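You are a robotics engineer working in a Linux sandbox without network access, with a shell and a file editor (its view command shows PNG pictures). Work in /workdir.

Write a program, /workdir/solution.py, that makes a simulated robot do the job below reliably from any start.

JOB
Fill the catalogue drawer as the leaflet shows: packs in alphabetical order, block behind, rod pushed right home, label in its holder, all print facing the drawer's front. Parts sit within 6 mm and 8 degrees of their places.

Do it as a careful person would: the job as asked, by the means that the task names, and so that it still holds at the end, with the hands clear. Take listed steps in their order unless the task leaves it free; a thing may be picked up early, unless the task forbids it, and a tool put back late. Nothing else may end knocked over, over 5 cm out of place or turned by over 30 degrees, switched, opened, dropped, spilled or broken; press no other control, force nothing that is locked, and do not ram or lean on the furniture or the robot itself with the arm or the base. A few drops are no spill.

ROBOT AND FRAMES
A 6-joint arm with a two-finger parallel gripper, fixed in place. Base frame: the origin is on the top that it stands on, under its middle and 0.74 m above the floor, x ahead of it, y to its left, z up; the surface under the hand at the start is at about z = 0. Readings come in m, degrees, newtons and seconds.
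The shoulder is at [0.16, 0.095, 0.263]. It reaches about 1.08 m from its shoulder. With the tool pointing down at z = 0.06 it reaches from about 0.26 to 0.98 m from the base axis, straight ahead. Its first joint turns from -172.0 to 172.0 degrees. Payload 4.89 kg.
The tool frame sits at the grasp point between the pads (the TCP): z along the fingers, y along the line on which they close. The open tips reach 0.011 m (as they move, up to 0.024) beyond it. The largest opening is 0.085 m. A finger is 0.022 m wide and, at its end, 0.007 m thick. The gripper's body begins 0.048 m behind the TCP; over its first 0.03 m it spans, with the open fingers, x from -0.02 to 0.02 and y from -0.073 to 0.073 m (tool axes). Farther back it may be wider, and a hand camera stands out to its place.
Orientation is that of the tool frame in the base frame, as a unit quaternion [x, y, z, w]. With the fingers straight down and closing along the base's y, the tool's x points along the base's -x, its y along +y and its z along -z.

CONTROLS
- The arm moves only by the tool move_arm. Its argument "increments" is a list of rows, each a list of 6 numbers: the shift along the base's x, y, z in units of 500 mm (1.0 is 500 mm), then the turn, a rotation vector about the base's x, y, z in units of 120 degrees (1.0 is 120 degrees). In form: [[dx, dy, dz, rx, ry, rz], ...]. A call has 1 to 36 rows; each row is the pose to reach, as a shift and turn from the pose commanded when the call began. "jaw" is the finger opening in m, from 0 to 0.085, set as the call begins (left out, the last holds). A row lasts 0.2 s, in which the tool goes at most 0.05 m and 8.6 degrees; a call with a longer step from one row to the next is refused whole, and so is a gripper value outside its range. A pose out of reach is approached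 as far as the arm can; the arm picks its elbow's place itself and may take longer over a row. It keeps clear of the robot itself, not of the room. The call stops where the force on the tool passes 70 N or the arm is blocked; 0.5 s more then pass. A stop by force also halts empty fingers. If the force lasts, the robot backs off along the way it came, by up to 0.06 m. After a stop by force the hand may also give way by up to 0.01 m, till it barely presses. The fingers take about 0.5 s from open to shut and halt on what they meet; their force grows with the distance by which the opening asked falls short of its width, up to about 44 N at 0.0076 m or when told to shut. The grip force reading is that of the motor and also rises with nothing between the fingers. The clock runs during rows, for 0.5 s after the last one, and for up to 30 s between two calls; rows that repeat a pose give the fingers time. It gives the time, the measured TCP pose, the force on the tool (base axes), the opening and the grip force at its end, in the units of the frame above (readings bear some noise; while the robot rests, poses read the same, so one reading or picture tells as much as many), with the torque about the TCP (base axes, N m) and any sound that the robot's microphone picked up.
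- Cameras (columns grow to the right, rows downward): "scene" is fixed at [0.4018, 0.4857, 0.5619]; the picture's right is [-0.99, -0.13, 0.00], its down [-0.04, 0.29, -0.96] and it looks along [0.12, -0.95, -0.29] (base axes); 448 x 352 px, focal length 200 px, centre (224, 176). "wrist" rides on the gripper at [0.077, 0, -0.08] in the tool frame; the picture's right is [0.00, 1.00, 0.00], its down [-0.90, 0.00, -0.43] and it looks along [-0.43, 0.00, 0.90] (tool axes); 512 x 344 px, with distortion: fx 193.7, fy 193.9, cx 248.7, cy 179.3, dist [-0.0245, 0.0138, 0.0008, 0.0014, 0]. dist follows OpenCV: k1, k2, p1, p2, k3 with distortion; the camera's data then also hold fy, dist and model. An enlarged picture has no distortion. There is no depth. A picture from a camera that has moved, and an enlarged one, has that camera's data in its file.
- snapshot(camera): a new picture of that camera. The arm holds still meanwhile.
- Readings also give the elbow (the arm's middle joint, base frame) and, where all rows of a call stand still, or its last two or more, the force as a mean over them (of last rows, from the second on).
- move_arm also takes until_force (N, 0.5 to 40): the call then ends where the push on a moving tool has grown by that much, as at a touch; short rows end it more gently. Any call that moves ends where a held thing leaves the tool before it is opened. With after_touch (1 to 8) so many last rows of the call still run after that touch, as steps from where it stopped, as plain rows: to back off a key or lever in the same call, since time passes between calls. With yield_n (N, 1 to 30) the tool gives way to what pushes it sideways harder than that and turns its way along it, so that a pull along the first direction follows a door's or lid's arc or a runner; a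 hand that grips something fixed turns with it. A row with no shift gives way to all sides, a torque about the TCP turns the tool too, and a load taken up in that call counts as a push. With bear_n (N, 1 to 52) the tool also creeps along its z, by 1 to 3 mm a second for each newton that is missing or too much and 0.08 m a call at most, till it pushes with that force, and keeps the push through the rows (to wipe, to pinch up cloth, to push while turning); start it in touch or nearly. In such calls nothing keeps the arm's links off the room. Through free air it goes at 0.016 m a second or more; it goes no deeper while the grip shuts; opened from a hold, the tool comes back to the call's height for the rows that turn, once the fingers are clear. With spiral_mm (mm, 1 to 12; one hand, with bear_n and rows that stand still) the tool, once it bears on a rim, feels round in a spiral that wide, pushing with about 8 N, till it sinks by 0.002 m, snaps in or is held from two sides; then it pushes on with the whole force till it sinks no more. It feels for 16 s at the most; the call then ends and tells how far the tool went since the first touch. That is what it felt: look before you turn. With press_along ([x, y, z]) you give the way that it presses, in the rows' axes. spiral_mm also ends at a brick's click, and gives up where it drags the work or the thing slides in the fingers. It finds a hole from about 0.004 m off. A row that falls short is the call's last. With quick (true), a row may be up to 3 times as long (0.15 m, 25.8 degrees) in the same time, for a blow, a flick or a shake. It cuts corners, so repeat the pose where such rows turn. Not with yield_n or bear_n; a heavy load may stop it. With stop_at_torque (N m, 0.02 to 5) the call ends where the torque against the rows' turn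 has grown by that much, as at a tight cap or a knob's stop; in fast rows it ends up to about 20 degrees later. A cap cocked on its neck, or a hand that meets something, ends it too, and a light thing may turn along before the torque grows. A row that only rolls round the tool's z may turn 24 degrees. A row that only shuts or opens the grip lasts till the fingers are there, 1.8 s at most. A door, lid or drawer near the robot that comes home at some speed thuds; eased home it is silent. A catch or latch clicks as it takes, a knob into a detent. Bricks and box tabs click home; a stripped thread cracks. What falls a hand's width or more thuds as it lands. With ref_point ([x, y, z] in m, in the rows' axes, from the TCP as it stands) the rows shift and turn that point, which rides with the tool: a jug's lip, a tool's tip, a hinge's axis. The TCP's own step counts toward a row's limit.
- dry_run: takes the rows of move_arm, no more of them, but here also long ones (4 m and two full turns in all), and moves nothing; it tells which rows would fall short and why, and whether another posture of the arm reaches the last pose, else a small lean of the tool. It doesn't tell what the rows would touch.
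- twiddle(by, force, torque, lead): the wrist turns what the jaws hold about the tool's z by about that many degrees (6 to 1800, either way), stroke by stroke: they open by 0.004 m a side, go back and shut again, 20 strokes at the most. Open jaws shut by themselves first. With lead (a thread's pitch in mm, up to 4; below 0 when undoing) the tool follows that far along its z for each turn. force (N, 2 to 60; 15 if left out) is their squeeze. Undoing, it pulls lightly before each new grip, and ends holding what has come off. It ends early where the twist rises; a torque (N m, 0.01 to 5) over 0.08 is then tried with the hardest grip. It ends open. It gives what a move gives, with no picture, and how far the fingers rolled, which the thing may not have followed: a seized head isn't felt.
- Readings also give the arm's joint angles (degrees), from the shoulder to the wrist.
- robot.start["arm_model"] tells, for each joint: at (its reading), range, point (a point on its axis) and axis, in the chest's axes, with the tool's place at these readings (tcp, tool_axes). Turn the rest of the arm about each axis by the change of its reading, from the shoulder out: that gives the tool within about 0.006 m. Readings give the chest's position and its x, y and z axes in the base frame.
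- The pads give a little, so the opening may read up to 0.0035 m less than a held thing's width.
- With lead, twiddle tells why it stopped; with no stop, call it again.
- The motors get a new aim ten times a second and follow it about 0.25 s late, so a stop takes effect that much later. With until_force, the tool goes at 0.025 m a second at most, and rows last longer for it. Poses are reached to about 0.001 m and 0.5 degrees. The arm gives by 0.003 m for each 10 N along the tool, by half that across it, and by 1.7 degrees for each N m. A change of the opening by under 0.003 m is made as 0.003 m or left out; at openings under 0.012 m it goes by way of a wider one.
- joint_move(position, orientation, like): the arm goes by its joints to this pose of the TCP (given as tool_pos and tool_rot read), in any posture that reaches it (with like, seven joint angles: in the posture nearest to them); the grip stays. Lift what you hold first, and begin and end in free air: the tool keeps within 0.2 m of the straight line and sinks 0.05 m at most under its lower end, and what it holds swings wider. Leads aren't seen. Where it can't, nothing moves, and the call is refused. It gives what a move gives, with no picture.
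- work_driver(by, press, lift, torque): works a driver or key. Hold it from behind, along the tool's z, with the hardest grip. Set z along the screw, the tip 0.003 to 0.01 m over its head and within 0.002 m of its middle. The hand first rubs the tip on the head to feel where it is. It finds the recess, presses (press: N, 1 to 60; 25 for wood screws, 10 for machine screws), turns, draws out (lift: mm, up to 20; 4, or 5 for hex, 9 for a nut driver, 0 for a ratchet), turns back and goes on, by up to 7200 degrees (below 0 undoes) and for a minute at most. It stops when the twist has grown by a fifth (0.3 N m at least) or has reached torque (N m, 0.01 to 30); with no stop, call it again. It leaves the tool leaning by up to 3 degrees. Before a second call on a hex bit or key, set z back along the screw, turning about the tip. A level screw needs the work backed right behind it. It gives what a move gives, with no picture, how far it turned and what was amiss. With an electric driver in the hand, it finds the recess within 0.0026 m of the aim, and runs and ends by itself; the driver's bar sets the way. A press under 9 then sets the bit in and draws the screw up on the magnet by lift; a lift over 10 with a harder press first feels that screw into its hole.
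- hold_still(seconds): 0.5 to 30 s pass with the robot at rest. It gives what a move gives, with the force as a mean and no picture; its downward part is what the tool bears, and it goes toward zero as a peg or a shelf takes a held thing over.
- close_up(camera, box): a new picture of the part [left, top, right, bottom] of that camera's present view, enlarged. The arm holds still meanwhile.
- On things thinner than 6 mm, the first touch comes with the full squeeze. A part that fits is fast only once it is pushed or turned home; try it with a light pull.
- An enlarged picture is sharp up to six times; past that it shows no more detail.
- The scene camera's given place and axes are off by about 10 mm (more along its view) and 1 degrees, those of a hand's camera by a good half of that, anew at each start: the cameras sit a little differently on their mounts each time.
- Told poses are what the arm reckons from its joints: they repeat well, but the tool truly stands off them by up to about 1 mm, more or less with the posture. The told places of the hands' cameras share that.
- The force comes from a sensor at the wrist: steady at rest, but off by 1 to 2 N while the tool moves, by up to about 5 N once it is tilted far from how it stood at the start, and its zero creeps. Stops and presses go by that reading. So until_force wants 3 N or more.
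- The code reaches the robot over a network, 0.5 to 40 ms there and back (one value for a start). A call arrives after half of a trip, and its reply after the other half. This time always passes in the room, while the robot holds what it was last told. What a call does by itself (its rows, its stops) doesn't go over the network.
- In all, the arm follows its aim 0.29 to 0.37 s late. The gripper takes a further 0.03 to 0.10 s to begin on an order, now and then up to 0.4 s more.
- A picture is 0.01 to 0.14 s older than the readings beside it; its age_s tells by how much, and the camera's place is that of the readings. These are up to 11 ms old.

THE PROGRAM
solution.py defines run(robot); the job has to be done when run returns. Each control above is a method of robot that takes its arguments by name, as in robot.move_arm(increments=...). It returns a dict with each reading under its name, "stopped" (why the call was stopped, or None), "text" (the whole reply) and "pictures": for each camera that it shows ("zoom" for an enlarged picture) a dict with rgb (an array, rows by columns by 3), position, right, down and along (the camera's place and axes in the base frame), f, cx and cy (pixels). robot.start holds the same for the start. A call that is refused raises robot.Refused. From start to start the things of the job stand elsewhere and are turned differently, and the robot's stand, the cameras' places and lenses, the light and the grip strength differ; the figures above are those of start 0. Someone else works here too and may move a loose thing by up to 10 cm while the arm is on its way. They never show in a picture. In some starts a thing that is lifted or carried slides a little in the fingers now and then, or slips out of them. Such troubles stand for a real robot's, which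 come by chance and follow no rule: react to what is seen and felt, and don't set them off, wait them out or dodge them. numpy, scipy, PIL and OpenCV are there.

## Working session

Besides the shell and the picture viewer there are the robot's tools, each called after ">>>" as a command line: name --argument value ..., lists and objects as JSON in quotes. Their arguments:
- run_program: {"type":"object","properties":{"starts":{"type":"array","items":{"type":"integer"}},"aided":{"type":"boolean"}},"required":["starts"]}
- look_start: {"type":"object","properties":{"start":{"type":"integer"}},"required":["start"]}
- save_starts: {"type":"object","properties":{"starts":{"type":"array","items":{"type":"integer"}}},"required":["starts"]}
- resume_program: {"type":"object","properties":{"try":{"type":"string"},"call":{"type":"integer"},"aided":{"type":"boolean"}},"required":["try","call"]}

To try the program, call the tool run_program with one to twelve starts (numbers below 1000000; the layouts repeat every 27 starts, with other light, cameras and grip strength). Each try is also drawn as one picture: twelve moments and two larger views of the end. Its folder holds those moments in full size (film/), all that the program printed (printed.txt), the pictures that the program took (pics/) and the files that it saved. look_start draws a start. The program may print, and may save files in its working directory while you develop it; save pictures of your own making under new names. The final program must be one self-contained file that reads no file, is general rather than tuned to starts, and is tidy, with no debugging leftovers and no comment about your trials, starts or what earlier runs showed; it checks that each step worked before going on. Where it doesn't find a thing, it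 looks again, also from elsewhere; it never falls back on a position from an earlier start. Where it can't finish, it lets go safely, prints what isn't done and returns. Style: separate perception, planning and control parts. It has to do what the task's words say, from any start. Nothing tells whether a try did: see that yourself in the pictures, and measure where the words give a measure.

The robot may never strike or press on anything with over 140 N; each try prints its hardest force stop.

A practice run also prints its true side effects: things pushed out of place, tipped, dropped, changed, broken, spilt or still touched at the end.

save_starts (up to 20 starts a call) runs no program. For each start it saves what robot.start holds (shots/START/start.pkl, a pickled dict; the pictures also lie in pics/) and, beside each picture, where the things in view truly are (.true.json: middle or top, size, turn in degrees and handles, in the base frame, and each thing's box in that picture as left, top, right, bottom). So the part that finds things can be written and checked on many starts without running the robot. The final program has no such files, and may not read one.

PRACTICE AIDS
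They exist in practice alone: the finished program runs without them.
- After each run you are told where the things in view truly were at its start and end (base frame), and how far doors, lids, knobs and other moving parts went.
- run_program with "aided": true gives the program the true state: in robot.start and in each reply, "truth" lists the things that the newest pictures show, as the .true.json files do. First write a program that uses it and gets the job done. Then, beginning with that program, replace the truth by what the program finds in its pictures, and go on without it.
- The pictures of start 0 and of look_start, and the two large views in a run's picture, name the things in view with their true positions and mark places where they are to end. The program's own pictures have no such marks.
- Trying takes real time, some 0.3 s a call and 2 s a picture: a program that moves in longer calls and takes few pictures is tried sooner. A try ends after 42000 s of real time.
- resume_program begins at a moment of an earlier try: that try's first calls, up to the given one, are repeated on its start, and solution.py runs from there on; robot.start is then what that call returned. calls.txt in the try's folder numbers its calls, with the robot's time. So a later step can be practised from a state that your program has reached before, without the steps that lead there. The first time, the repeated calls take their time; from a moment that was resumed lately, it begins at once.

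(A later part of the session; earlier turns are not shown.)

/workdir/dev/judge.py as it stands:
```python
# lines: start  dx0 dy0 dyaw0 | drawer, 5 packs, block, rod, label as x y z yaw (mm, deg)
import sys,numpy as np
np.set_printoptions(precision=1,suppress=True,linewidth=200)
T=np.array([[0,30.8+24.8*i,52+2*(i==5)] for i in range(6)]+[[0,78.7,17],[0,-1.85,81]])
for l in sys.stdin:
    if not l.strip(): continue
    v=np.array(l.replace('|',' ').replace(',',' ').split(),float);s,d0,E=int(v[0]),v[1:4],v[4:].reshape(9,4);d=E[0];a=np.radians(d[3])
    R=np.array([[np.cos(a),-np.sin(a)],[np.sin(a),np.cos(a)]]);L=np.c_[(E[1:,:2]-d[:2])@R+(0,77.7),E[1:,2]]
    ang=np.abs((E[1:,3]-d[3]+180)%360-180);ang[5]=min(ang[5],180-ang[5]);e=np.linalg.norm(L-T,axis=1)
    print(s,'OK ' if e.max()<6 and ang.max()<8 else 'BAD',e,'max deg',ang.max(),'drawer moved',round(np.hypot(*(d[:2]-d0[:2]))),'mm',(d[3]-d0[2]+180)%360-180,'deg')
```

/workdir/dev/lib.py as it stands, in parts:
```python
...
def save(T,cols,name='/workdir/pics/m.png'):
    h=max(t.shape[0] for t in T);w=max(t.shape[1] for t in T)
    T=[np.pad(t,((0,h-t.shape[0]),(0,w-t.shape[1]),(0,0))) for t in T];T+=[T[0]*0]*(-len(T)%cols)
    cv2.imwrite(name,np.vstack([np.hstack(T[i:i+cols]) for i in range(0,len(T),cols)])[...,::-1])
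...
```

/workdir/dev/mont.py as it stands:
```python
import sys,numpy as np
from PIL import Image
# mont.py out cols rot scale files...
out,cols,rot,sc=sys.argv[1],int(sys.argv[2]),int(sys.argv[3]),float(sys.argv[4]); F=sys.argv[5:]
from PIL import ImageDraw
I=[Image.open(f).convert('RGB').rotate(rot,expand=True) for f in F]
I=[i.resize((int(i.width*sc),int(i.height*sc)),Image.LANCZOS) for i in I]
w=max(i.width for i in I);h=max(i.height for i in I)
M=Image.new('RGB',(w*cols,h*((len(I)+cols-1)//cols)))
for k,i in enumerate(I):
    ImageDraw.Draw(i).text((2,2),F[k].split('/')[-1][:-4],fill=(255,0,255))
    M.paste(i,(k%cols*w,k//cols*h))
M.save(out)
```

```bash
cd /workdir && python dev/judge.py <<'E'
417 445 37 -102 | 445 35 48 -103, 400 45 52 -103, 424 39 52 -103, 448 35 52 -103, 472 29 52 -103, 496 24 52 -103, 520 19 54 -103, 446 35 17 -103, 367 53 81 -103
418 344 498 -155 | 345 495 48 -154, 326 537 52 -154, 336 515 52 -154, 346 493 52 -154, 358 470 52 -154, 367 446 52 -154, 379 425 54 26, 346 495 17 -154, 311 568 81 -154
419 335 225 101 | 336 225 48 103, 381 236 52 103, 357 231 52 103, 334 225 52 103, 310 220 52 103, 283 213 52 103, 259 206 54 103, 335 224 17 103, 413 242 81 102
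420 264 481 2 | 264 484 48 2, 267 439 52 2, 266 463 52 2, 264 487 52 2, 263 511 52 2, 263 540 52 2, 261 564 54 -178, 264 485 17 2, 267 405 81 2
421 305 478 -28 | 306 480 48 -28, 285 440 52 -28, 296 461 52 -28, 308 483 52 -28, 320 504 52 -28, 331 525 52 -28, 342 546 54 152, 307 481 17 -29, 268 411 81 -28
422 526 -225 149 | 525 -227 48 149, 548 -187 52 149, 536 -208 52 149, 523 -228 52 149, 511 -249 52 149, 495 -274 52 149, 484 -295 54 149, 524 -228 17 149, 566 -158 81 149
423 251 446 -24 | 250 445 48 -23, 231 404 52 -23, 243 426 52 -23, 252 448 52 -23, 261 470 52 -23, 270 493 52 -23, 280 515 54 157, 250 446 17 -24, 218 373 81 -23
424 553 -212 -25 | 554 -209 48 -38, 526 -244 52 -38, 540 -225 52 -38, 555 -206 52 -38, 570 -187 52 -38, 585 -168 52 -38, 599 -149 54 142, 555 -208 17 -38, 505 -271 81 -38
425 481 -339 -137 | 485 -345 48 -149, 463 -304 52 -149, 474 -326 52 -149, 487 -346 52 -149, 500 -368 52 -149, 512 -392 52 -150, 525 -412 54 30, 486 -345 17 -149, 445 -276 81 -149
426 559 -244 -32 | 561 -241 48 -32, 537 -280 52 -32, 550 -259 52 -32, 561 -238 52 -32, 575 -218 52 -32, 588 -198 52 -32, 600 -177 54 148, 561 -240 17 -32, 519 -309 81 -32
E
ls runs/098_start416/pics/*.png | sort -V | sed 's/.*\///;s/.png//' | sed -n 55,150p | tr '\n' ' '; python dev/mont.py /tmp/m.png 8 0 0.37 $(ls runs/098_start416/pics/*.png | sort -V | sed -n 70,125p)
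```

```text
417 OK  [0.9 1.1 0.7 0.3 0.8 1.3 0.2 0.5] max deg 0.0 drawer moved 2 mm -1.0 deg
418 OK  [1.6 0.7 0.5 1.  2.2 0.7 1.1 1.7] max deg 0.0 drawer moved 3 mm 1.0 deg
419 OK  [0.8 1.2 0.9 1.4 2.1 2.5 0.8 1. ] max deg 1.0 drawer moved 1 mm 2.0 deg
420 OK  [2.3 1.6 0.3 0.5 3.8 3.  0.  0.5] max deg 0.0 drawer moved 3 mm 0.0 deg
421 OK  [1.7 0.6 1.  1.1 1.3 2.1 0.5 1.4] max deg 1.0 drawer moved 2 mm 0.0 deg
422 OK  [1.2 0.4 1.4 1.6 3.8 2.3 0.5 0.8] max deg 0.0 drawer moved 2 mm 0.0 deg
423 OK  [2.3 2.1 1.1 0.4 0.5 1.  0.4 1.5] max deg 1.0 drawer moved 1 mm 1.0 deg
424 OK  [2.1 1.5 1.1 1.  1.2 2.6 0.4 0.7] max deg 0.0 drawer moved 3 mm -13.0 deg
425 OK  [2.3 0.4 1.4 1.  2.2 1.  1.  1.3] max deg 1.0 drawer moved 7 mm -12.0 deg
426 OK  [1.2 1.  1.6 0.7 1.5 2.3 0.6 0.6] max deg 0.0 drawer moved 4 mm 0.0 deg
249_zoom 252_zoom 260_zoom 264_zoom 275_zoom 278_zoom 279_zoom 300_zoom 301_zoom 325_zoom 326_zoom 338_zoom 339_zoom 342_zoom 343_zoom 344_zoom 358_zoom 369_zoom 370_zoom 373_zoom 374_zoom 375_zoom 378_zoom 381_zoom 393_zoom 396_zoom 399_wrist 402_zoom 405_zoom 408_zoom 422_zoom 425_wrist 429_zoom 432_zoom 436_zoom 439_zoom 442_zoom 445_zoom 448_zoom 451_zoom 454_zoom 458_zoom 461_zoom 464_zoom 469_wrist 472_wrist 475_wrist 478_wrist 481_wrist 484_wrist 487_zoom 490_zoom 493_zoom 496_zoom 500_zoom 503_zoom 506_zoom 509_zoom 512_zoom 515_zoom 518_zoom 521_zoom 525_zoom 528_zoom 531_zoom 534_wrist 538_wrist 541_wrist 544_wrist 547_wrist 550_wrist 553_wrist 556_zoom 559_zoom 562_zoom 566_zoom 569_zoom 572_zoom 576_zoom 579_zoom 583_zoom 586_zoom 589_zoom 593_zoom 596_zoom 599_zoom 602_zoom 605_zoom 608_zoom 612_zoom 615_wrist 618_zoom 621_zoom 624_zoom 627_zoom 630_zoom 
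```

View /tmp/m.png

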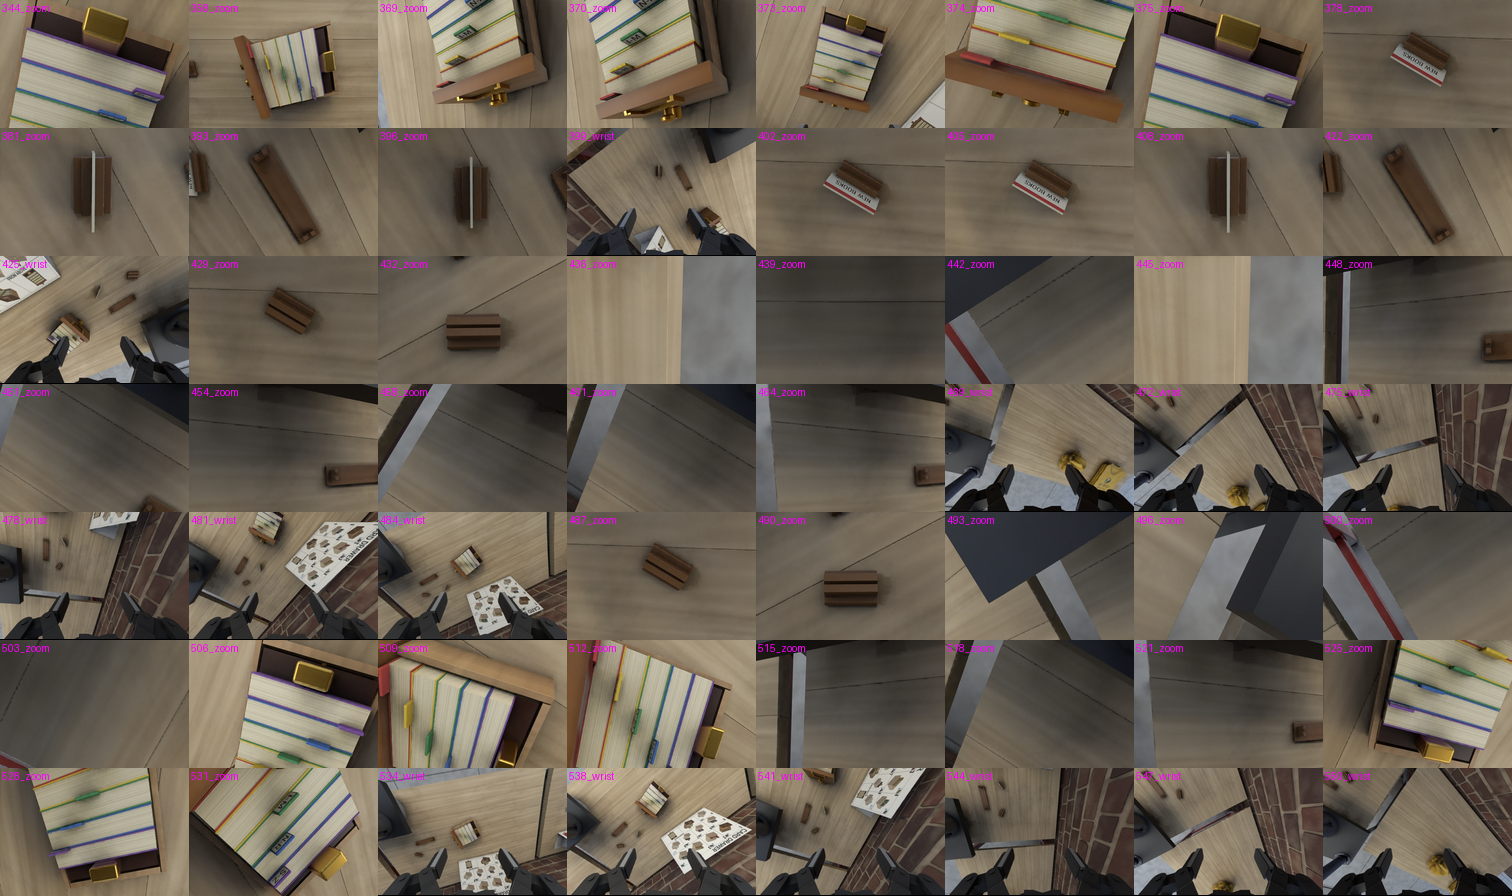

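```bash
cd /workdir && python - <<'E'
from PIL import Image
P='runs/098_start416/pics/'
B={'425':(200,20,400,170),'478':(60,40,260,190),'481':(50,90,250,240),'484':(70,110,270,260),'534':(60,120,260,270),'538':(60,110,260,260)}
M=Image.new('RGB',(1500,750))
for k,(n,b) in enumerate(B.items()):
    M.paste(Image.open(P+n+'_wrist.png').crop(b).resize((500,375),Image.BICUBIC),(k%3*500,k//3*375))
M.save('/tmp/m.png')
E
sed -n 175,427p src/e_control.py
```

```text
        aim = pose
        for _ in range(5):
            self.move([frame(position=backing) @ aim, aim], 0.02)
            miss = apply(pose, point) - apply(self.pose, point)
            miss -= unit(backing) * (miss @ unit(backing))
            if np.linalg.norm(miss) < 0.3 * MM:
                break
            aim = frame(position=0.9 * miss) @ aim


class Scout:
    """Points the hand camera at things and keeps their poses in the world up to date."""

    def __init__(self, robot, world, planner, arm):
        self.robot, self.world, self.planner, self.arm = robot, world, planner, arm
        self.lens = Lens(robot.start["pictures"]["wrist"], arm.pose)
        self.wide = []

    def shoot(self, points=None):
        """The camera's whole view, or a close-up that holds these points."""
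        if points is None:
            picture = self.robot.snapshot(camera="wrist")["pictures"]["wrist"]
        else:
            box = self.lens.window(self.arm.pose, points)
            picture = self.robot.close_up(camera="wrist", box=box)["pictures"]["zoom"]
        shot = Shot(picture, self.lens, self.arm.pose, self.arm.gap)
        self.lens.mounts.append(inverse(shot.tool) @ shot.told)
        return shot

    def look(self, thing, target, **wishes):
        """Brings the camera to a place from which it sees this point of the thing."""
        self.arm.spread()
        target = np.maximum(target, (-np.inf, -np.inf, 0.025))
        screens = [solid for solid in self.world.solids(self.arm.held, *self.world.with_(thing))
                   if not hidden(target[None], target + MM * UP, [solid])[0]]
        views = self.planner.views(self.arm.room(), self.arm.aim, self.lens.mount, target, screens, **wishes)
        self.arm.go(*itertools.islice(views, 8))

    def face(self, thing, pose, focus=None, **wishes):
        """A close-up of the thing, thought to have this pose, from a place chosen for it."""
        if thing.shape.is_sheet:
            wishes = {"wanted": UP - 0.55 * pose[:3, 1] * (1, 1, 0), "distance": 0.25}
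        self.look(thing, apply(pose, thing.shape.middle if focus is None else focus), **wishes)
        return self.shoot(apply(pose, thing.shape.corners))

    def surround(self, thing, place):
        """Close-ups from three sides of a place where the thing may lie."""
        shots = []
        for heading in (60, 180, 300):
            self.look(thing, place, wanted=(turn("z", heading) @ turn("y", 28))[:3, 2])
            shots.append(self.shoot(place + max(thing.shape.radius + 0.02, 0.07) * np.vstack([np.eye(3), -np.eye(3)])))
        return shots

    def sweep(self, offset=0):
        """Wide pictures of the whole table."""
        headings = np.arange(-78, 79 - offset, 26) + offset
        self.wide = []
        for heading in headings[::-1] if self.arm.pose[1, 3] > 0 else headings:
            with contextlib.suppress(Setback):
                self.arm.go(*self.planner.lookouts(heading))
            self.wide.append(self.shoot())

    def survey(self):
        """Finds the larger things, and roughly the camera's place on the hand."""
        world = self.world
        larger = (world.drawer, world.leaflet, *world.packs, world.block)
        for thing in larger:
            thing.pose = None
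        self.sweep()
        self.lens.learn_table(self.wide)
        calibrate_on_fingers(HandShot(self.wide))
        for thing in larger:
            thing.pose = next(iter(find(self.wide, thing, world, thing.stances)), None)
            if world.drawer.pose is None:
                raise Setback("the drawer is not to be found")
        self.locate(world.drawer)

    def calibrate(self):
        """Finds the camera's true place on the hand from four views of the drawer."""
        drawer = self.world.drawer
        heading = bearing(-self.arm.pose[:3, 0])
        shots = [self.face(drawer, drawer.pose, heading=heading + spin, distance=distance)
                 for spin, distance in ((0, 0.21), (100, 0.4), (180, 0.21), (280, 0.4))]
        fingers = self.shoot(apply(self.arm.pose, [(0, y, z) for y in (-0.062, 0.062) for z in (-0.02, 0.012)]))
        pose = calibrate_on_thing(HandShot([fingers]), shots, drawer.shape, drawer.pose, self.world.solids(drawer))
        if pose is None:
            raise Setback("the drawer did not stay in its place while it was looked at", drawer)
        drawer.pose = pose

    def take_stock(self):
        """Looks closely at each loose thing; the small ones are found only now."""
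        for thing in self.world.loose:
            if not self.is_there(thing):
                thing.pose = None
                self.seek(thing, thing.stances)
        for thing in self.world.loose:
            if thing.pose is None:
                self.hunt(thing)
        self.world.mark_table()

    def adopt(self, thing, shots, poses, enough, tolerance=0):
        """Takes the best of these poses for the thing's own, if the shots bear it out."""
        shape, solids = self.world.figure(thing)
        turns = [(np.eye(4), 0), *((half, NEAR_TIE) for half in thing.lookalikes)]
        fits = [(likeness(shots, shape, pose @ half, solids, tolerance) - doubt, pose @ half)
                for pose in poses for half, doubt in turns if self.world.is_plausible(thing, pose @ half)]
        score, pose = max(fits, key=lambda fit: fit[0], default=(0, None))
        DEV['fits'] = fits  #DEV
        if score <= enough or is_mistaken(shots, thing, pose, solids):
            return False
        self.world.put(thing, pose)
        return True

    def accept(self, thing, shot, found, enough, tolerance=0):
        """The same for what a search of one shot has found."""
        shape, solids = self.world.figure(thing)
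        found = sorted(found, key=lambda entry: not self.world.is_plausible(thing, entry[1]))
        poses = [refine([shot], shape, pose, pivot, [0.003, 0.003, 0.0008 * shape.radius, 0.0005, 0.0005, 0.03], solids)
                 for _, pose, pivot in found[:3]]
        return self.adopt(thing, [shot], poses, enough, tolerance)

    def track(self, thing, shot=None):
        """Looks from here whether the thing is still about where it was; if so, updates its pose."""
        shot = shot or self.shoot(apply(thing.pose, thing.shape.corners))
        shape, solids = self.world.figure(thing)
        found = search([shot], shape, [(thing.pose, level_pivot(shape, thing.pose))], on_table(0.014, 8), solids)
        return self.accept(thing, shot, found, thing.enough - 0.1, 0.3 * MM * shape.is_sheet)

    def confirm(self, thing, shot=None):
        if not self.track(thing, shot):
            raise Setback(f"the {thing.name} is not where it was", thing)

    def is_there(self, thing):
        """Goes to see whether the thing is about where it is thought to be."""
        with contextlib.suppress(Setback):
            return thing.pose is not None and self.track(thing, self.face(thing, thing.pose))
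        return False

    def seek(self, thing, stances):
        """Looks closely at each place where the wide pictures may show the thing."""
        world = self.world
        shape, solids = world.figure(thing)
        likely = find(self.wide, thing, world, stances)[:4]
        if thing.holder and thing.holder.pose is not None:
            likely[:0] = [thing.holder.pose @ turn("z", side) @ thing.stances[0] for side in (0, 180)[:1 + shape.is_sheet]]
        for pose in likely:
            with contextlib.suppress(Setback):
                shot, place = self.face(thing, pose), apply(pose, thing.shape.middle)
                found = search_round([shot], shape, place, stances, solids)
                if self.accept(thing, shot, found, thing.enough - 0.03) and self.verify(thing):
                    return True
        return False

    def verify(self, thing):
        """One view does not tell whether a loose thing lies level, nor its edges from a neighbour's; more views do."""
        doubtful = thing.slants or thing in self.world.loose and self.world.crowding(thing, thing.pose) > 0.3
        return not doubtful or thing.is_in_holder or self.study(thing, thing.middle)

    def study(self, thing, place, caution=0.1):
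        """Sees from three sides whether the thing rests as it was thought to, or else lies askew near this place."""
        shots, (shape, solids), thought = self.surround(thing, place), self.world.figure(thing), thing.pose
        enough = thing.enough + 0.1
        if thought is not None and self.adopt(thing, shots, fit_freely(shots, shape, [thought], solids), enough, MM):
            low, high = (np.sort(apply(pose, shape.points)[:, 2]) for pose in (thought, thing.pose))
            if (high - low).max() < 2.5 * MM and apart(thought, thing.pose)[1] < 90:
                thing.pose = thought
            return True
        thing.pose = None
        place = colour_centre(shots, thing, self.world, place)
        log('askew at', place * 1000)  #DEV
        return self.adopt(thing, shots, search_askew(shots, shape, place, thing.slants, solids), enough + caution, MM)

    def hunt(self, thing):
        """Looks for a thing that is gone: nearby, then all over the table. Returns whether it was found."""
        world = self.world
        unlike = [other for other in world.things if other is not world.leaflet and thing.marks[0] not in other.marks]
        if thing.lost_at is not None:
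            self.look(thing, thing.lost_at, distance=0.35)
        self.wide = [self.shoot()]
        for offset, count, caution in ((None, 2, 0.1), (13, 3, 0.1), (0, 3, 0)):
            if offset is not None:
                self.sweep(offset)
            if self.seek(thing, thing.stances + thing.fallen):
                return True
            for place in colour_peaks(self.wide, thing, world, 0.05, world.solids(*unlike), count * bool(thing.slants)):
                with contextlib.suppress(Setback):
                    if self.study(thing, place, caution):
                        return True
        return False

    def locate(self, thing):
        """Finds the thing anew, and those that have moved with it or that it has struck."""
        if thing.pose is not None:
            thing.lost_at = thing.middle * (1, 1, 0)
            if self.is_there(thing) and self.verify(thing):
                return
        if thing is not self.world.drawer:
            thing.pose = None
        gone = [thing]
        for other in self.world.loose_near(thing.lost_at) if thing.lost_at is not None else ():
            if not self.is_there(other):
                other.lose()
                gone.insert(0 if other is thing.holder else len(gone), other)
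        if thing not in [other for other in gone if self.hunt(other)]:
            raise Setback(f"the {thing.name} is not to be found", thing)

    def check_hand(self):
        """Measures how the held thing sits between the pads. Returns whether it was recognised there."""
        arm, thing = self.arm, self.arm.held
        points = apply(arm.as_taken, thing.shape.points)
        parts, slips, least = [points[:, 0] > -0.02], PART_SLIPS, 0
        if thing is self.world.rod:
            parts, slips, least = [side * thing.shape.points[:, 0] > 0.075 for side in (1, -1)], ROD_SLIPS, 3.5 * MM
        shots = [self.shoot(apply(arm.pose, points[part])) for part in parts]
        in_hand, score = fit_in_hand(shots, thing.shape, arm.as_taken, slips)
        DEV['hand'] = score, shots, in_hand  #DEV
        if score < 0.21:
            return False
        arm.in_hand = in_hand if np.abs(apply(in_hand, thing.shape.points) - points).max() > least else arm.as_taken
        thing.pose = arm.pose @ arm.in_hand
        return True

    def check_print(self):
        """Sets the label's pose so that its printed side is where it is seen, or else underneath."""
        label = self.world.label
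        for side in (label.pose, label.pose @ turn("z", 180)):
            shot = self.face(label, side)
            self.track(label, shot)
            poses = [label.pose @ half for half in (np.eye(4), *half_turns(LABEL_HEIGHT))]
            for pose in poses:
                if stripe_shows(shot, pose):
                    label.pose = pose
                    return
        label.pose = max(poses, key=lambda pose: pose[2, 1])
        if label.pose[2, 1] < 0.2:
            raise Setback("the label's print is not to be seen", label)

    def view_drawer(self, focus, wanted=UP):
        """Looks at this point of the drawer from the wanted side, both in the drawer's frame."""
        drawer = self.world.drawer
        self.confirm(drawer, self.face(drawer, drawer.pose, focus, wanted=drawer.pose[:3, :3] @ wanted))

    def measure(self, thing, place, spans, pivot=np.eye(4)):
        """From here: how the thing stands against its place in the drawer, or None if it is not near there."""
        expected, solids = self.world.drawer.pose @ place, self.world.solids(thing)
        shot = self.shoot(apply(expected, thing.shape.corners))
        pose = search([shot], thing.shape, [(expected, pivot)], spans, solids, steps=8)[0][1]
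        pose = refine([shot], thing.shape, pose, pivot, np.array(spans) / 3 + 1e-4, solids)
        log('measure', thing.name, round(likeness([shot], thing.shape, pose, solids), 2), tw(inverse(expected) @ pose), rel(thing.name)); draw(shot, [(thing.shape, pose)], 'in', solids)  #DEV
        if likeness([shot], thing.shape, pose, solids) < 0.2:
            return None
        thing.pose = pose
        return inverse(expected) @ pose
```

View /tmp/m.png

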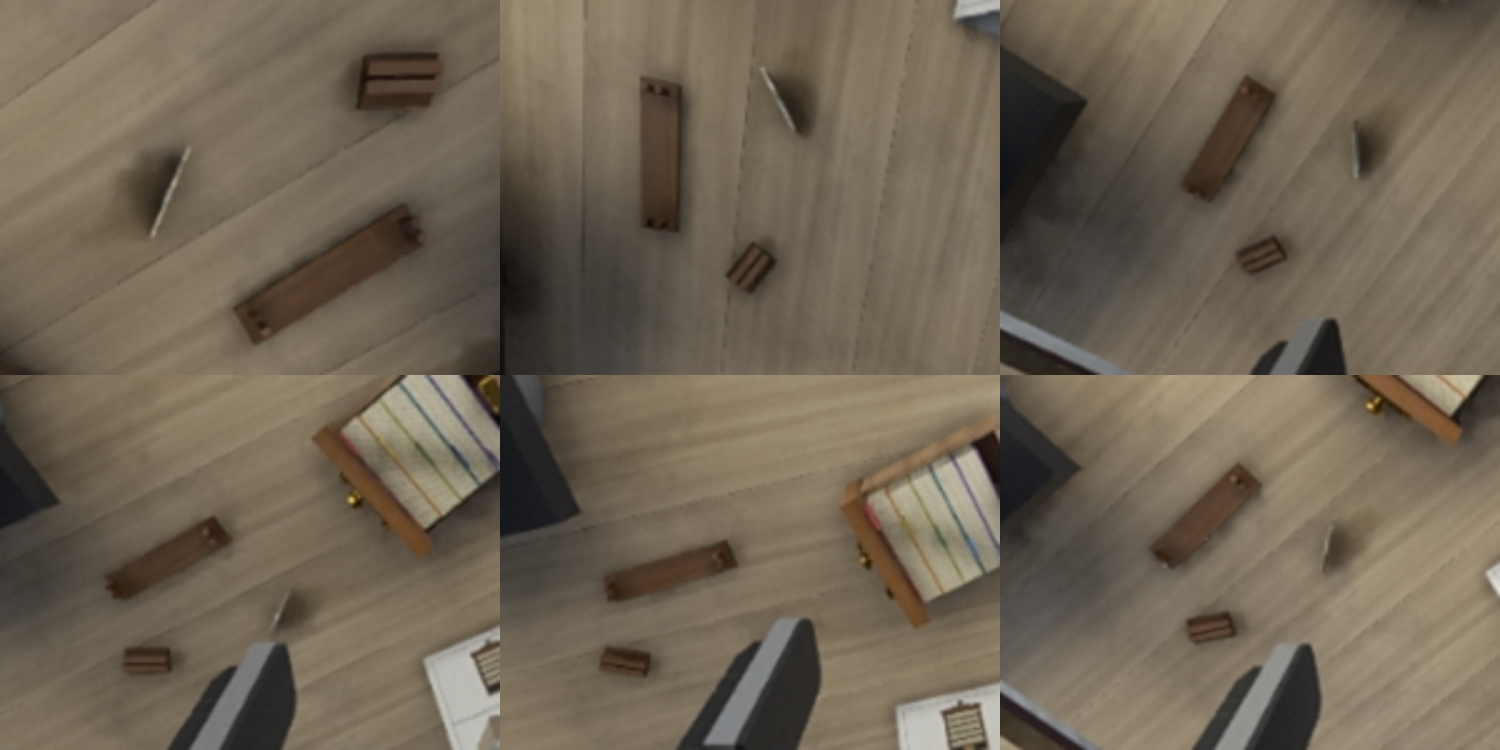

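```bash
cd /workdir && sed -n 1,66p src/b_shapes.py; sed -n 135,370p src/b_shapes.py
```

```text
# ============================================================================
# Shapes. Drawn in millimetres: x is the long side, print faces -y, z is up.
# ============================================================================

class Shape:
    """Solid boxes, outline points and coloured surface spots of a rigid thing."""

    def __init__(self, spacing):
        self.spacing = spacing
        self.solids = np.zeros((0, 2, 3))
        self.points, self.tangents = np.zeros((0, 3)), np.zeros((0, 3))
        self.radii, self.glossy = np.zeros(0), np.zeros(0, bool)
        self.spots, self.materials, self.is_sheet = np.zeros((0, 3)), [], False

    def line(self, start, end, radii=(0, 0), glossy=False, spacing=None):
        start, end = np.array(start, float), np.array(end, float)
        count = max(1, round(np.linalg.norm(end - start) / (spacing or self.spacing)))
        share = (np.arange(count) + 0.5) / count
        self.points = np.vstack([self.points, (start + np.outer(share, end - start)) * MM])
        self.tangents = np.vstack([self.tangents, np.tile(unit(end - start), (count, 1))])
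        self.radii = np.r_[self.radii, (radii[0] + share * (radii[1] - radii[0])) * MM]
        self.glossy = np.r_[self.glossy, np.full(count, glossy)]

    def path(self, *corners, **style):
        for start, end in zip(corners, corners[1:]):
            self.line(start, end, **style)

    def solid(self, xs, ys, zs):
        self.solids = np.vstack([self.solids, [np.sort(np.array([xs, ys, zs], float)).T * MM]])
        return self

    def box(self, xs, ys, zs, **style):
        self.solid(xs, ys, zs)
        for i, j in itertools.product((0, 1), repeat=2):
            self.line((xs[0], ys[i], zs[j]), (xs[1], ys[i], zs[j]), **style)
            self.line((xs[i], ys[0], zs[j]), (xs[i], ys[1], zs[j]), **style)
            self.line((xs[i], ys[j], zs[0]), (xs[i], ys[j], zs[1]), **style)

    def ring(self, y, z, radius, count=10):
        angles = np.linspace(0, 2 * np.pi, count + 1)
        radius /= np.cos(np.pi / count)
        self.path(*[(radius * np.cos(a), y, z + radius * np.sin(a)) for a in angles], spacing=4 * radius)

    def barrel(self, start, end, first, last, spacing=None):
        """Both flanks of a round brass piece with these radii at its ends."""
        for side in (-1, 1):
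            self.line(start, end, (side * first, side * last), True, spacing)

    def paint(self, material, xs, ys, zs):
        spots = np.array(list(itertools.product(xs, ys, zs))) * MM
        self.spots = np.vstack([self.spots, spots])
        self.materials += [material] * len(spots)

    @property
    def corners(self):
        return np.array(list(itertools.product(*zip(self.solids[:, 0].min(0), self.solids[:, 1].max(0)))))

    @property
    def middle(self):
        return self.corners.mean(0)

    @property
    def radius(self):
        return np.linalg.norm(self.corners[0] - self.middle)
    shape.paint("oak", (-68.5, 68.5), range(30, 170, 25), [58])
    shape.paint("oak", range(-50, 51, 25), [173.3], [58])
    shape.paint("oak", (-35, 0, 35), (55, 95, 135), [6])
    shape.paint("brass", (-3, 3), [-17], [57.5])
    return shape


def rod_shape():
    """The point is at +x, the knob at -x."""
    shape = Shape(2.5)
    for wide, high in ((5.5, 5.5), (7.3, 3), (3, 7.3)):
        shape.solid((-95, -81), (-wide, wide), (-high, high))
    shape.solid((-97, -79), (-4, 4), (-4, 4))
    shape.solid((-79, 96.5), (-0.4, 0.4), (-0.4, 0.4))
    shape.barrel((-95, 0, 0), (-81, 0, 0), 8, 8, 1.2)
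    shape.barrel((-76, 0, 0), (92, 0, 0), 2.36, 2.36, 3.5)
    shape.barrel((92, 0, 0), (97, 0, 0), 2.36, 0.75, 0.6)
    for x, radius in ((-97, 6), (-95, 8), (-81, 8), (-79, 6)):
        shape.path(*[(x, radius * np.cos(a), radius * np.sin(a)) for a in np.linspace(0, 2 * np.pi, 21)], glossy=True)
    shape.paint("brass", range(-70, 93, 12), [0], [0.5])
    shape.paint("brass", (-93, -90.5, -88, -85.5, -83), (-4.5, 4.5), [6])
    shape.paint("no brass", (83, 86, 89, 92), (-5.5, 5.5), [0])
    return shape


def rest_shape():
    shape = Shape(4)
    shape.box((-70, 70), (-17, 17), (0, 6))
    for end in (-1, 1):
        shape.solid((end * 60, end * 67), (-9, 9), (6, 17.4))
        for side in (-1, 1):
            shape.box((end * 60, end * 67), (side * 3.2, side * 9), (6, 23))
    shape.paint("brown", range(-54, 55, 18), (-11, 11), [6])
    return shape


def label_shape():
    shape = Shape(2)
    shape.is_sheet = True
    shape.box((-29, 29), (-1, 1), (0, 32))
    shape.line((-29, -1, 26), (29, -1, 26))
    shape.paint("pale", range(-26, 27, 13), [0], [32])
    shape.paint("paper", (-26, 26), (-1, 1), (10, 15, 20))
    shape.paint("paper", range(-24, 25, 12), (-1, 1), (3.5, 23))
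    shape.paint("paper", range(-24, 25, 8), [1], [29])
    shape.paint("red", range(-24, 25, 8), [-1], [29])
    return shape


def stand_shape():
    shape = Shape(3)
    shape.box((-24, 24), (-16, 16), (0, 5.5))
    for side in (-1, 1):
        shape.box((-24, 24), (side * 1.3, side * 9), (5.5, 12.7))
    shape.paint("brown", (-18, -6, 6, 18), (-12, 12), [5.5])
    shape.paint("brown", (-18, -6, 6, 18), (-6, 6), [12.7])
    return shape


def leaflet_shape():
    """The sheet lies in z = 0; the solid also stands for the easel under it."""
    shape = Shape(12).solid((-210, 210), (0, 305), (-190, 0))
    shape.path((-210, 0, 0), (210, 0, 0), (210, 305, 0), (-210, 305, 0), (-210, 0, 0))
    shape.paint("paper", range(-200, 201, 50), (8, 85, 160, 240, 290), [0])
    return shape


def tip_reach(gap):
    """How far the fingertips stand beyond the TCP at this opening."""
    return np.sqrt(0.0571 ** 2 - (gap / 2 - 0.0058) ** 2) - 0.0328


def hand_shape(gap):
    """The gripper in the tool frame, with the edges of its pads."""
    shape, half, tip = Shape(1.5), gap / 2 / MM + 0.2, tip_reach(gap) / MM
    for side in (-1, 1):
        shape.solid((-11, 11), (side * half, side * (half + 6.7)), (tip - 37.5, tip))
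        shape.solid((-8, 8), (side * (half + 6), side * (half + 15)), (tip - 45, tip - 5))
        shape.solid((-20, 20), (side * (half + 2), side * (half + 36)), (-75, tip - 38))
        shape.solid((-20, 20), (side * min(half + 2, half / 2 + 4), side * 74), (-90, tip - 55))
        shape.line((-11, side * half, tip - 36), (-11, side * half, tip - 4))
        shape.line((-8, side * half, tip - 0.2), (8, side * half, tip - 0.2), spacing=0.8)
        shape.line((11, side * (half + 1.55), tip - 30), (11, side * (half + 1.55), tip - 4))
        shape.line((11, side * (half + 6.7), tip - 30), (11, side * (half + 6.7), tip - 4))
    return shape.solid((-20, 20), (-30, 30), (-90, -57))


FLAT = (shift(z=12 * MM) @ turn("x", 90), shift(z=12 * MM) @ turn("x", -90))
ON_END = (shift(z=62.5 * MM) @ turn("y", 90), shift(z=62.5 * MM) @ turn("y", -90))
FACE_UP, FACE_DOWN = shift(z=MM) @ turn("x", -90), shift(z=MM) @ turn("x", 90)
ALL_SLANTS = tuple(turn("x", lean) @ turn("z", spin) for lean in range(0, 181, 18) for spin in
                   np.linspace(0, 360, max(1, 4 * round(5 * np.sin(np.radians(lean)))), endpoint=False))


def half_turns(height):
    return tuple(about(shift(z=height / 2), turn(axis, 180)) for axis in "xyz")


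class Thing:
    """A named thing, and where it was last seen.

    stances and fallen are the ways in which it rests on the table, slants those in which it may
    lie against something; lookalikes are the turns that leave most of its outline as it is, and
    rivals the things that it may be mistaken for.
    """

    def __init__(self, name, shape, marks, stances=(np.eye(4),), fallen=(), slants=(), lookalikes=(), enough=0.4):
        self.name, self.shape, self.marks, self.stances, self.fallen = name, shape, marks, stances, fallen
        self.slants, self.lookalikes, self.enough = slants, lookalikes, enough
        self.pose = self.holder = self.lost_at = None
        self.rivals = []

    @property
    def middle(self):
        return apply(self.pose, self.shape.middle)

    @property
    def is_in_holder(self):
        if self.holder is None or self.holder.pose is None:
            return False
        distance, angle = apart(self.pose, self.holder.pose @ self.stances[0])
        return distance < 8 * MM and abs(angle - 90) > 85

    def lose(self):
        """Forgets the pose, all but the place on the table."""
        if self.pose is not None:
            self.lost_at, self.pose = self.middle * (1, 1, 0), None


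POLE = (-0.09, -0.17)  # its place on the robot's stand


class World:
    """Everything on the table that the job is about."""

    def __init__(self):
        self.drawer = Thing("drawer", drawer_shape(), ("front", "oak"), enough=0.3)
        self.packs = [Thing(f"{colour} pack", pack_shape(rank), (colour, colour, "cards"), fallen=FLAT + ON_END,
                            slants=ALL_SLANTS, lookalikes=half_turns(PACK_HEIGHT))
                      for rank, colour in enumerate(PACK_COLOURS)]
        self.block = Thing("block", block_shape(), ("walnut", "brass"), fallen=(FLAT[0], ON_END[0]), slants=ALL_SLANTS)
        self.rod = Thing("rod", rod_shape(), ("brass",), (shift(z=20 * MM), shift(z=5.3 * MM) @ turn("y", 1.85)),
                         slants=[turn("y", pitch) for pitch in range(-48, 49, 6)], enough=0.33)
        self.rest = Thing("rod rest", rest_shape(), ("brown",))
        self.label = Thing("label", label_shape(), ("paper",), (shift(z=6 * MM), FACE_UP),
                           (FACE_DOWN, np.eye(4), half_turns(LABEL_HEIGHT)[0]), ALL_SLANTS)
        self.stand = Thing("label stand", stand_shape(), ("brown",))
        self.leaflet = Thing("leaflet", leaflet_shape(), ("paper", "paper", "walnut"), (turn("x", 60),))
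        self.plinth = Thing("robot stand", Shape(10).solid((-153, 153), (-218, 132), (83, 104)), ())
        for long, wide in ((65, 30), (51, 51), (30, 65)):
            self.plinth.shape.solid((60 - long, 60 + long), (-wide, wide), (100, 330))
        self.plinth.pose = np.eye(4)
        self.row = [*self.packs, self.block]
        self.loose = [*self.row, self.rest, self.rod, self.stand, self.label]
        self.things = [self.drawer, self.leaflet, self.plinth, *self.loose]
        self.rod.holder, self.label.holder = self.rest, self.stand
        for pack in self.packs:
            pack.rivals = [other for other in self.packs if other is not pack]
        self.filed, self.table = [], None

    @property
    def rod_depth(self):
        """How far the rod's point is past the face of the drawer's front."""
        return apply(inverse(self.drawer.pose) @ self.rod.pose, (ROD_HALF, 0, 0))[1]

    def is_in_drawer(self, thing):
        return thing.pose is not None and Boxes([(self.drawer.pose, DRAWER_SPACE)]).distances(thing.middle[None])[0] < 0

    def put(self, thing, pose):
        """Notes a new pose; the drawer takes its contents along."""
        if thing is self.drawer:
            for part in self.filed:
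                part.pose = pose @ inverse(thing.pose) @ part.pose
        thing.pose = pose

    def with_(self, thing):
        """The thing and those that it lies in or holds."""
        for group in ([self.drawer, *self.filed], [self.rod, self.rest], [self.label, self.stand]):
            if thing in group:
                return group
        return [thing]

    def loose_near(self, place):
        return [thing for thing in self.loose if thing.pose is not None and thing not in self.filed
                and np.linalg.norm(thing.middle - place) < thing.shape.radius + 0.11]

    def solids(self, *but):
        return [(thing.pose, thing.shape.solids) for thing in self.things
                if thing.pose is not None and thing not in but]

    def figure(self, thing):
        """The thing's shape and the solids that may hide it; the drawer's contents count as its own."""
        contents, shape = self.filed if thing is self.drawer else [], copy.copy(thing.shape)
        for part in contents:
            boxes = np.sort(apply(inverse(thing.pose) @ part.pose, part.shape.solids), axis=1)
            shape.solids = np.vstack([shape.solids, boxes])
        return shape, self.solids(thing, *contents)

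    def bounds(self):
        """The pole on the robot's stand, a ceiling for the arm, and the wall, which runs roughly along the leaflet."""
        bounds = [(shift(*POLE), np.array([[[-0.005, -0.005, 0], [0.005, 0.005, 1.5]], [[-2, -2, 0.92], [2, 2, 2]]]))]
        if self.leaflet.pose is not None:
            wall = [[[-half, back, 0], [half, 0.8, 2]] for half, back in ((0.4, 0.19), (0.6, 0.25), (2, 0.33))]
            bounds.append((upright(self.leaflet.pose), np.array(wall)))
        return bounds

    def in_work_area(self, places, margin=0.2):
        """Before the arm and in its reach, round the things of the job, and neither on nor behind the leaflet."""
        inside = (np.linalg.norm(places[..., :2], axis=-1) < 1.2) & (places[..., 0] > -0.12)
        if self.drawer.pose is not None:
            inside &= np.linalg.norm(places - self.drawer.middle, axis=-1) < 0.75
        if self.leaflet.pose is not None:
            local = apply(inverse(upright(self.leaflet.pose)), places)
            inside &= local[..., 1] < np.where(np.abs(local[..., 0]) < 0.22, -0.012, 0.15)
        if self.table is not None:
            inside &= (places[..., :2] @ self.table[:, :2].T + self.table[:, 2]).max(-1) < margin
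        return inside

    def mark_table(self):
        """The table is known to reach at least as far as things stand on it."""
        self.table = ConvexHull([thing.middle[:2] for thing in self.things if thing.pose is not None]).equations

    def crowding(self, thing, pose):
        """The share of the thing's outline that lies so near other things that their edges may pass for its own."""
        return np.mean(Boxes(self.solids(*self.with_(thing))).distances(apply(pose, thing.shape.points)) < 0.012)

    def is_plausible(self, thing, pose):
        """The leaflet faces the drawer; all else lies in the work area, on something and not inside it."""
        if thing is self.leaflet:
            return apply(inverse(upright(pose)), self.drawer.middle)[1] < 0
        points, others = apply(pose, thing.shape.points), Boxes(self.figure(thing)[1])
        gaps = others.distances(points) - np.abs(thing.shape.radii)
        core = others.distances(apply(pose, thing.shape.solids.mean(1)))[0]
        borne = points[:, 2].min() < 4.5 * MM or gaps.min() < 8 * MM or thing.holder and thing.holder.pose is None
        return (borne and np.mean(gaps < -0.5 * MM) < 0.2 and core > -2 * MM and points[:, 2].min() > -6 * MM
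                and self.in_work_area(apply(pose, thing.shape.middle)))
```

```bash
cd /workdir && grep -n "^def \|^class " src/c_vision.py; sed -n '/^def search_round/,/^def search_askew/p' src/c_vision.py | head -150; cat dev/rb.sh dev/x_resume.py
```

```text
35:def hidden(points, eye, solids):
48:class Lens:
86:class Shot:
168:class HandShot(Shot):
178:class Aspect:
244:def agreement(aspects, poses, tolerance):
252:def likeness(shots, shape, pose, solids=(), tolerance=0):
256:def is_mistaken(shots, thing, pose, solids):
263:def search(shots, shape, seeds, spans, solids=(), keep=3, steps=5, finest=0):
299:def evidence(shot, shape, pose, solids, reach):
309:def refine(shots, shape, pose, pivot, spreads, solids=()):
322:def fit_in_hand(shots, shape, in_hand, slips):
333:def on_table(way, angle):
337:def calibrate_on_fingers(shot):
344:def calibrate_on_thing(fingers, shots, shape, pose, solids):
383:def colour_votes(shots, thing, height, screens, falloff):
403:def colour_peaks(shots, thing, world, height, screens, count):
416:def colour_centre(shots, thing, world, near):
424:def best_shots(shots, place, solids, count=3):
431:def level_pivot(shape, pose):
436:def search_round(shots, shape, place, stances, solids):
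447:def search_askew(shots, shape, place, slants, solids):
459:def fit_freely(shots, shape, poses, solids):
468:def find(shots, thing, world, stances):
483:def stripe_shows(shot, pose):
def search_round(shots, shape, place, stances, solids):
    """Searches all headings of a shape that rests near this place."""
    found = []
    for stance in stances:
        centred = shift(*-apply(stance, shape.middle)[:2]) @ stance
        poses = [shift(*place[:2]) @ turn("z", heading) @ centred for heading in range(0, 360, 30)]
        found += search(shots, shape, [(pose, level_pivot(shape, pose)) for pose in poses],
                        on_table(0.012 + 0.4 * shape.radius, 15), solids, keep=max(5 - len(stances), 2))
    return sorted(found, key=lambda entry: -entry[0])


def search_askew(shots, shape, place, slants, solids):
#!/bin/bash
/workdir/dev/build.sh dev/hooks.py dev/x_main.py dev/x_resume.py "$@" /tmp/x.py
def resumed(robot,run,pk,filed):
    import glob
    robot=Spy(robot);k=int(run.split('start')[1])
    d=pickle.load(open(f'/workdir/runs/{run}/s{pk:03d}.pkl','rb'))
    first=next(x for x in (pickle.load(open(f,'rb')) for f in sorted(glob.glob(f'/workdir/runs/*_start{k}/s00[2-9].pkl'))) if x['pic'].get('dist') is not None)
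    robot.start={**pickle.load(open(f'/workdir/shots/{k%27}/start.pkl','rb')),**robot.start,'pictures':{'wrist':first['pic']}}
    J=Job(robot);J.scout.lens.mounts=[inverse(first['tool'])@Lens.told_pose(first['pic'])];J.scout.lens.offset=d['offset'];J.scout.lens.table_tone=d['tone'];W=J.world
    for t in W.things: t.pose=d['poses'][t.name]
    W.filed=[*W.packs,W.block,W.rod,W.label][:filed]
    e=next(x for x in (pickle.load(open(f,'rb')) for f in sorted(glob.glob(f'/workdir/runs/*_start{k}/s03*.pkl'))[::-1]))
    W.table=ConvexHull([apply(e['poses'][t.name],t.shape.middle)[:2] for t in W.things if e['poses'][t.name] is not None]).equations
    return J
def carry_on(J,n,m=99):
    all_=J.steps();J.steps=lambda:all_[n:m];_p=J.persist
    J.persist=lambda st,*nd:None if nd and nd[0] in J.world.row and nd[0] in J.world.filed else _p(st,*nd)
    guard(J.run)
def afresh(robot,k,filed):
    """resume without pickles: poses from the truth"""
    robot=Spy(robot)
    robot.start={**pickle.load(open(f'/workdir/shots/{k%27}/start.pkl','rb')),**robot.start,'pictures':robot.snapshot(camera='wrist')['pictures']}
    J=Job(robot);W=J.world;S=J.scout
    J.arm.move([shift(z=max(0.25-J.arm.aim[2,3],0.001))@J.arm.aim],0.08);J.arm.set_jaw(OPEN)
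    S.sweep();S.lens.learn_table(S.wide);calibrate_on_fingers(HandShot(S.wide))
    T=DEV['truth']
    for t in W.things:
        e=T.get(NAMES.get(t.name))
        if e and t is not W.leaflet and e['tilt']<3:
            st=t.stances[0];t.pose=shift(*e['centre'][:2])@turn('z',e['yaw']+90*(t is W.rod))@shift(*-apply(st,t.shape.middle)[:2])@st
    W.leaflet.pose=find(S.wide,W.leaflet,W,W.leaflet.stances)[0]
    W.filed=[*W.packs,W.block,W.rod,W.label][:filed]
    for t in W.filed[:6]: t.pose=shift(z=FLOOR)@t.pose
    S.calibrate();W.mark_table()
    return J
```

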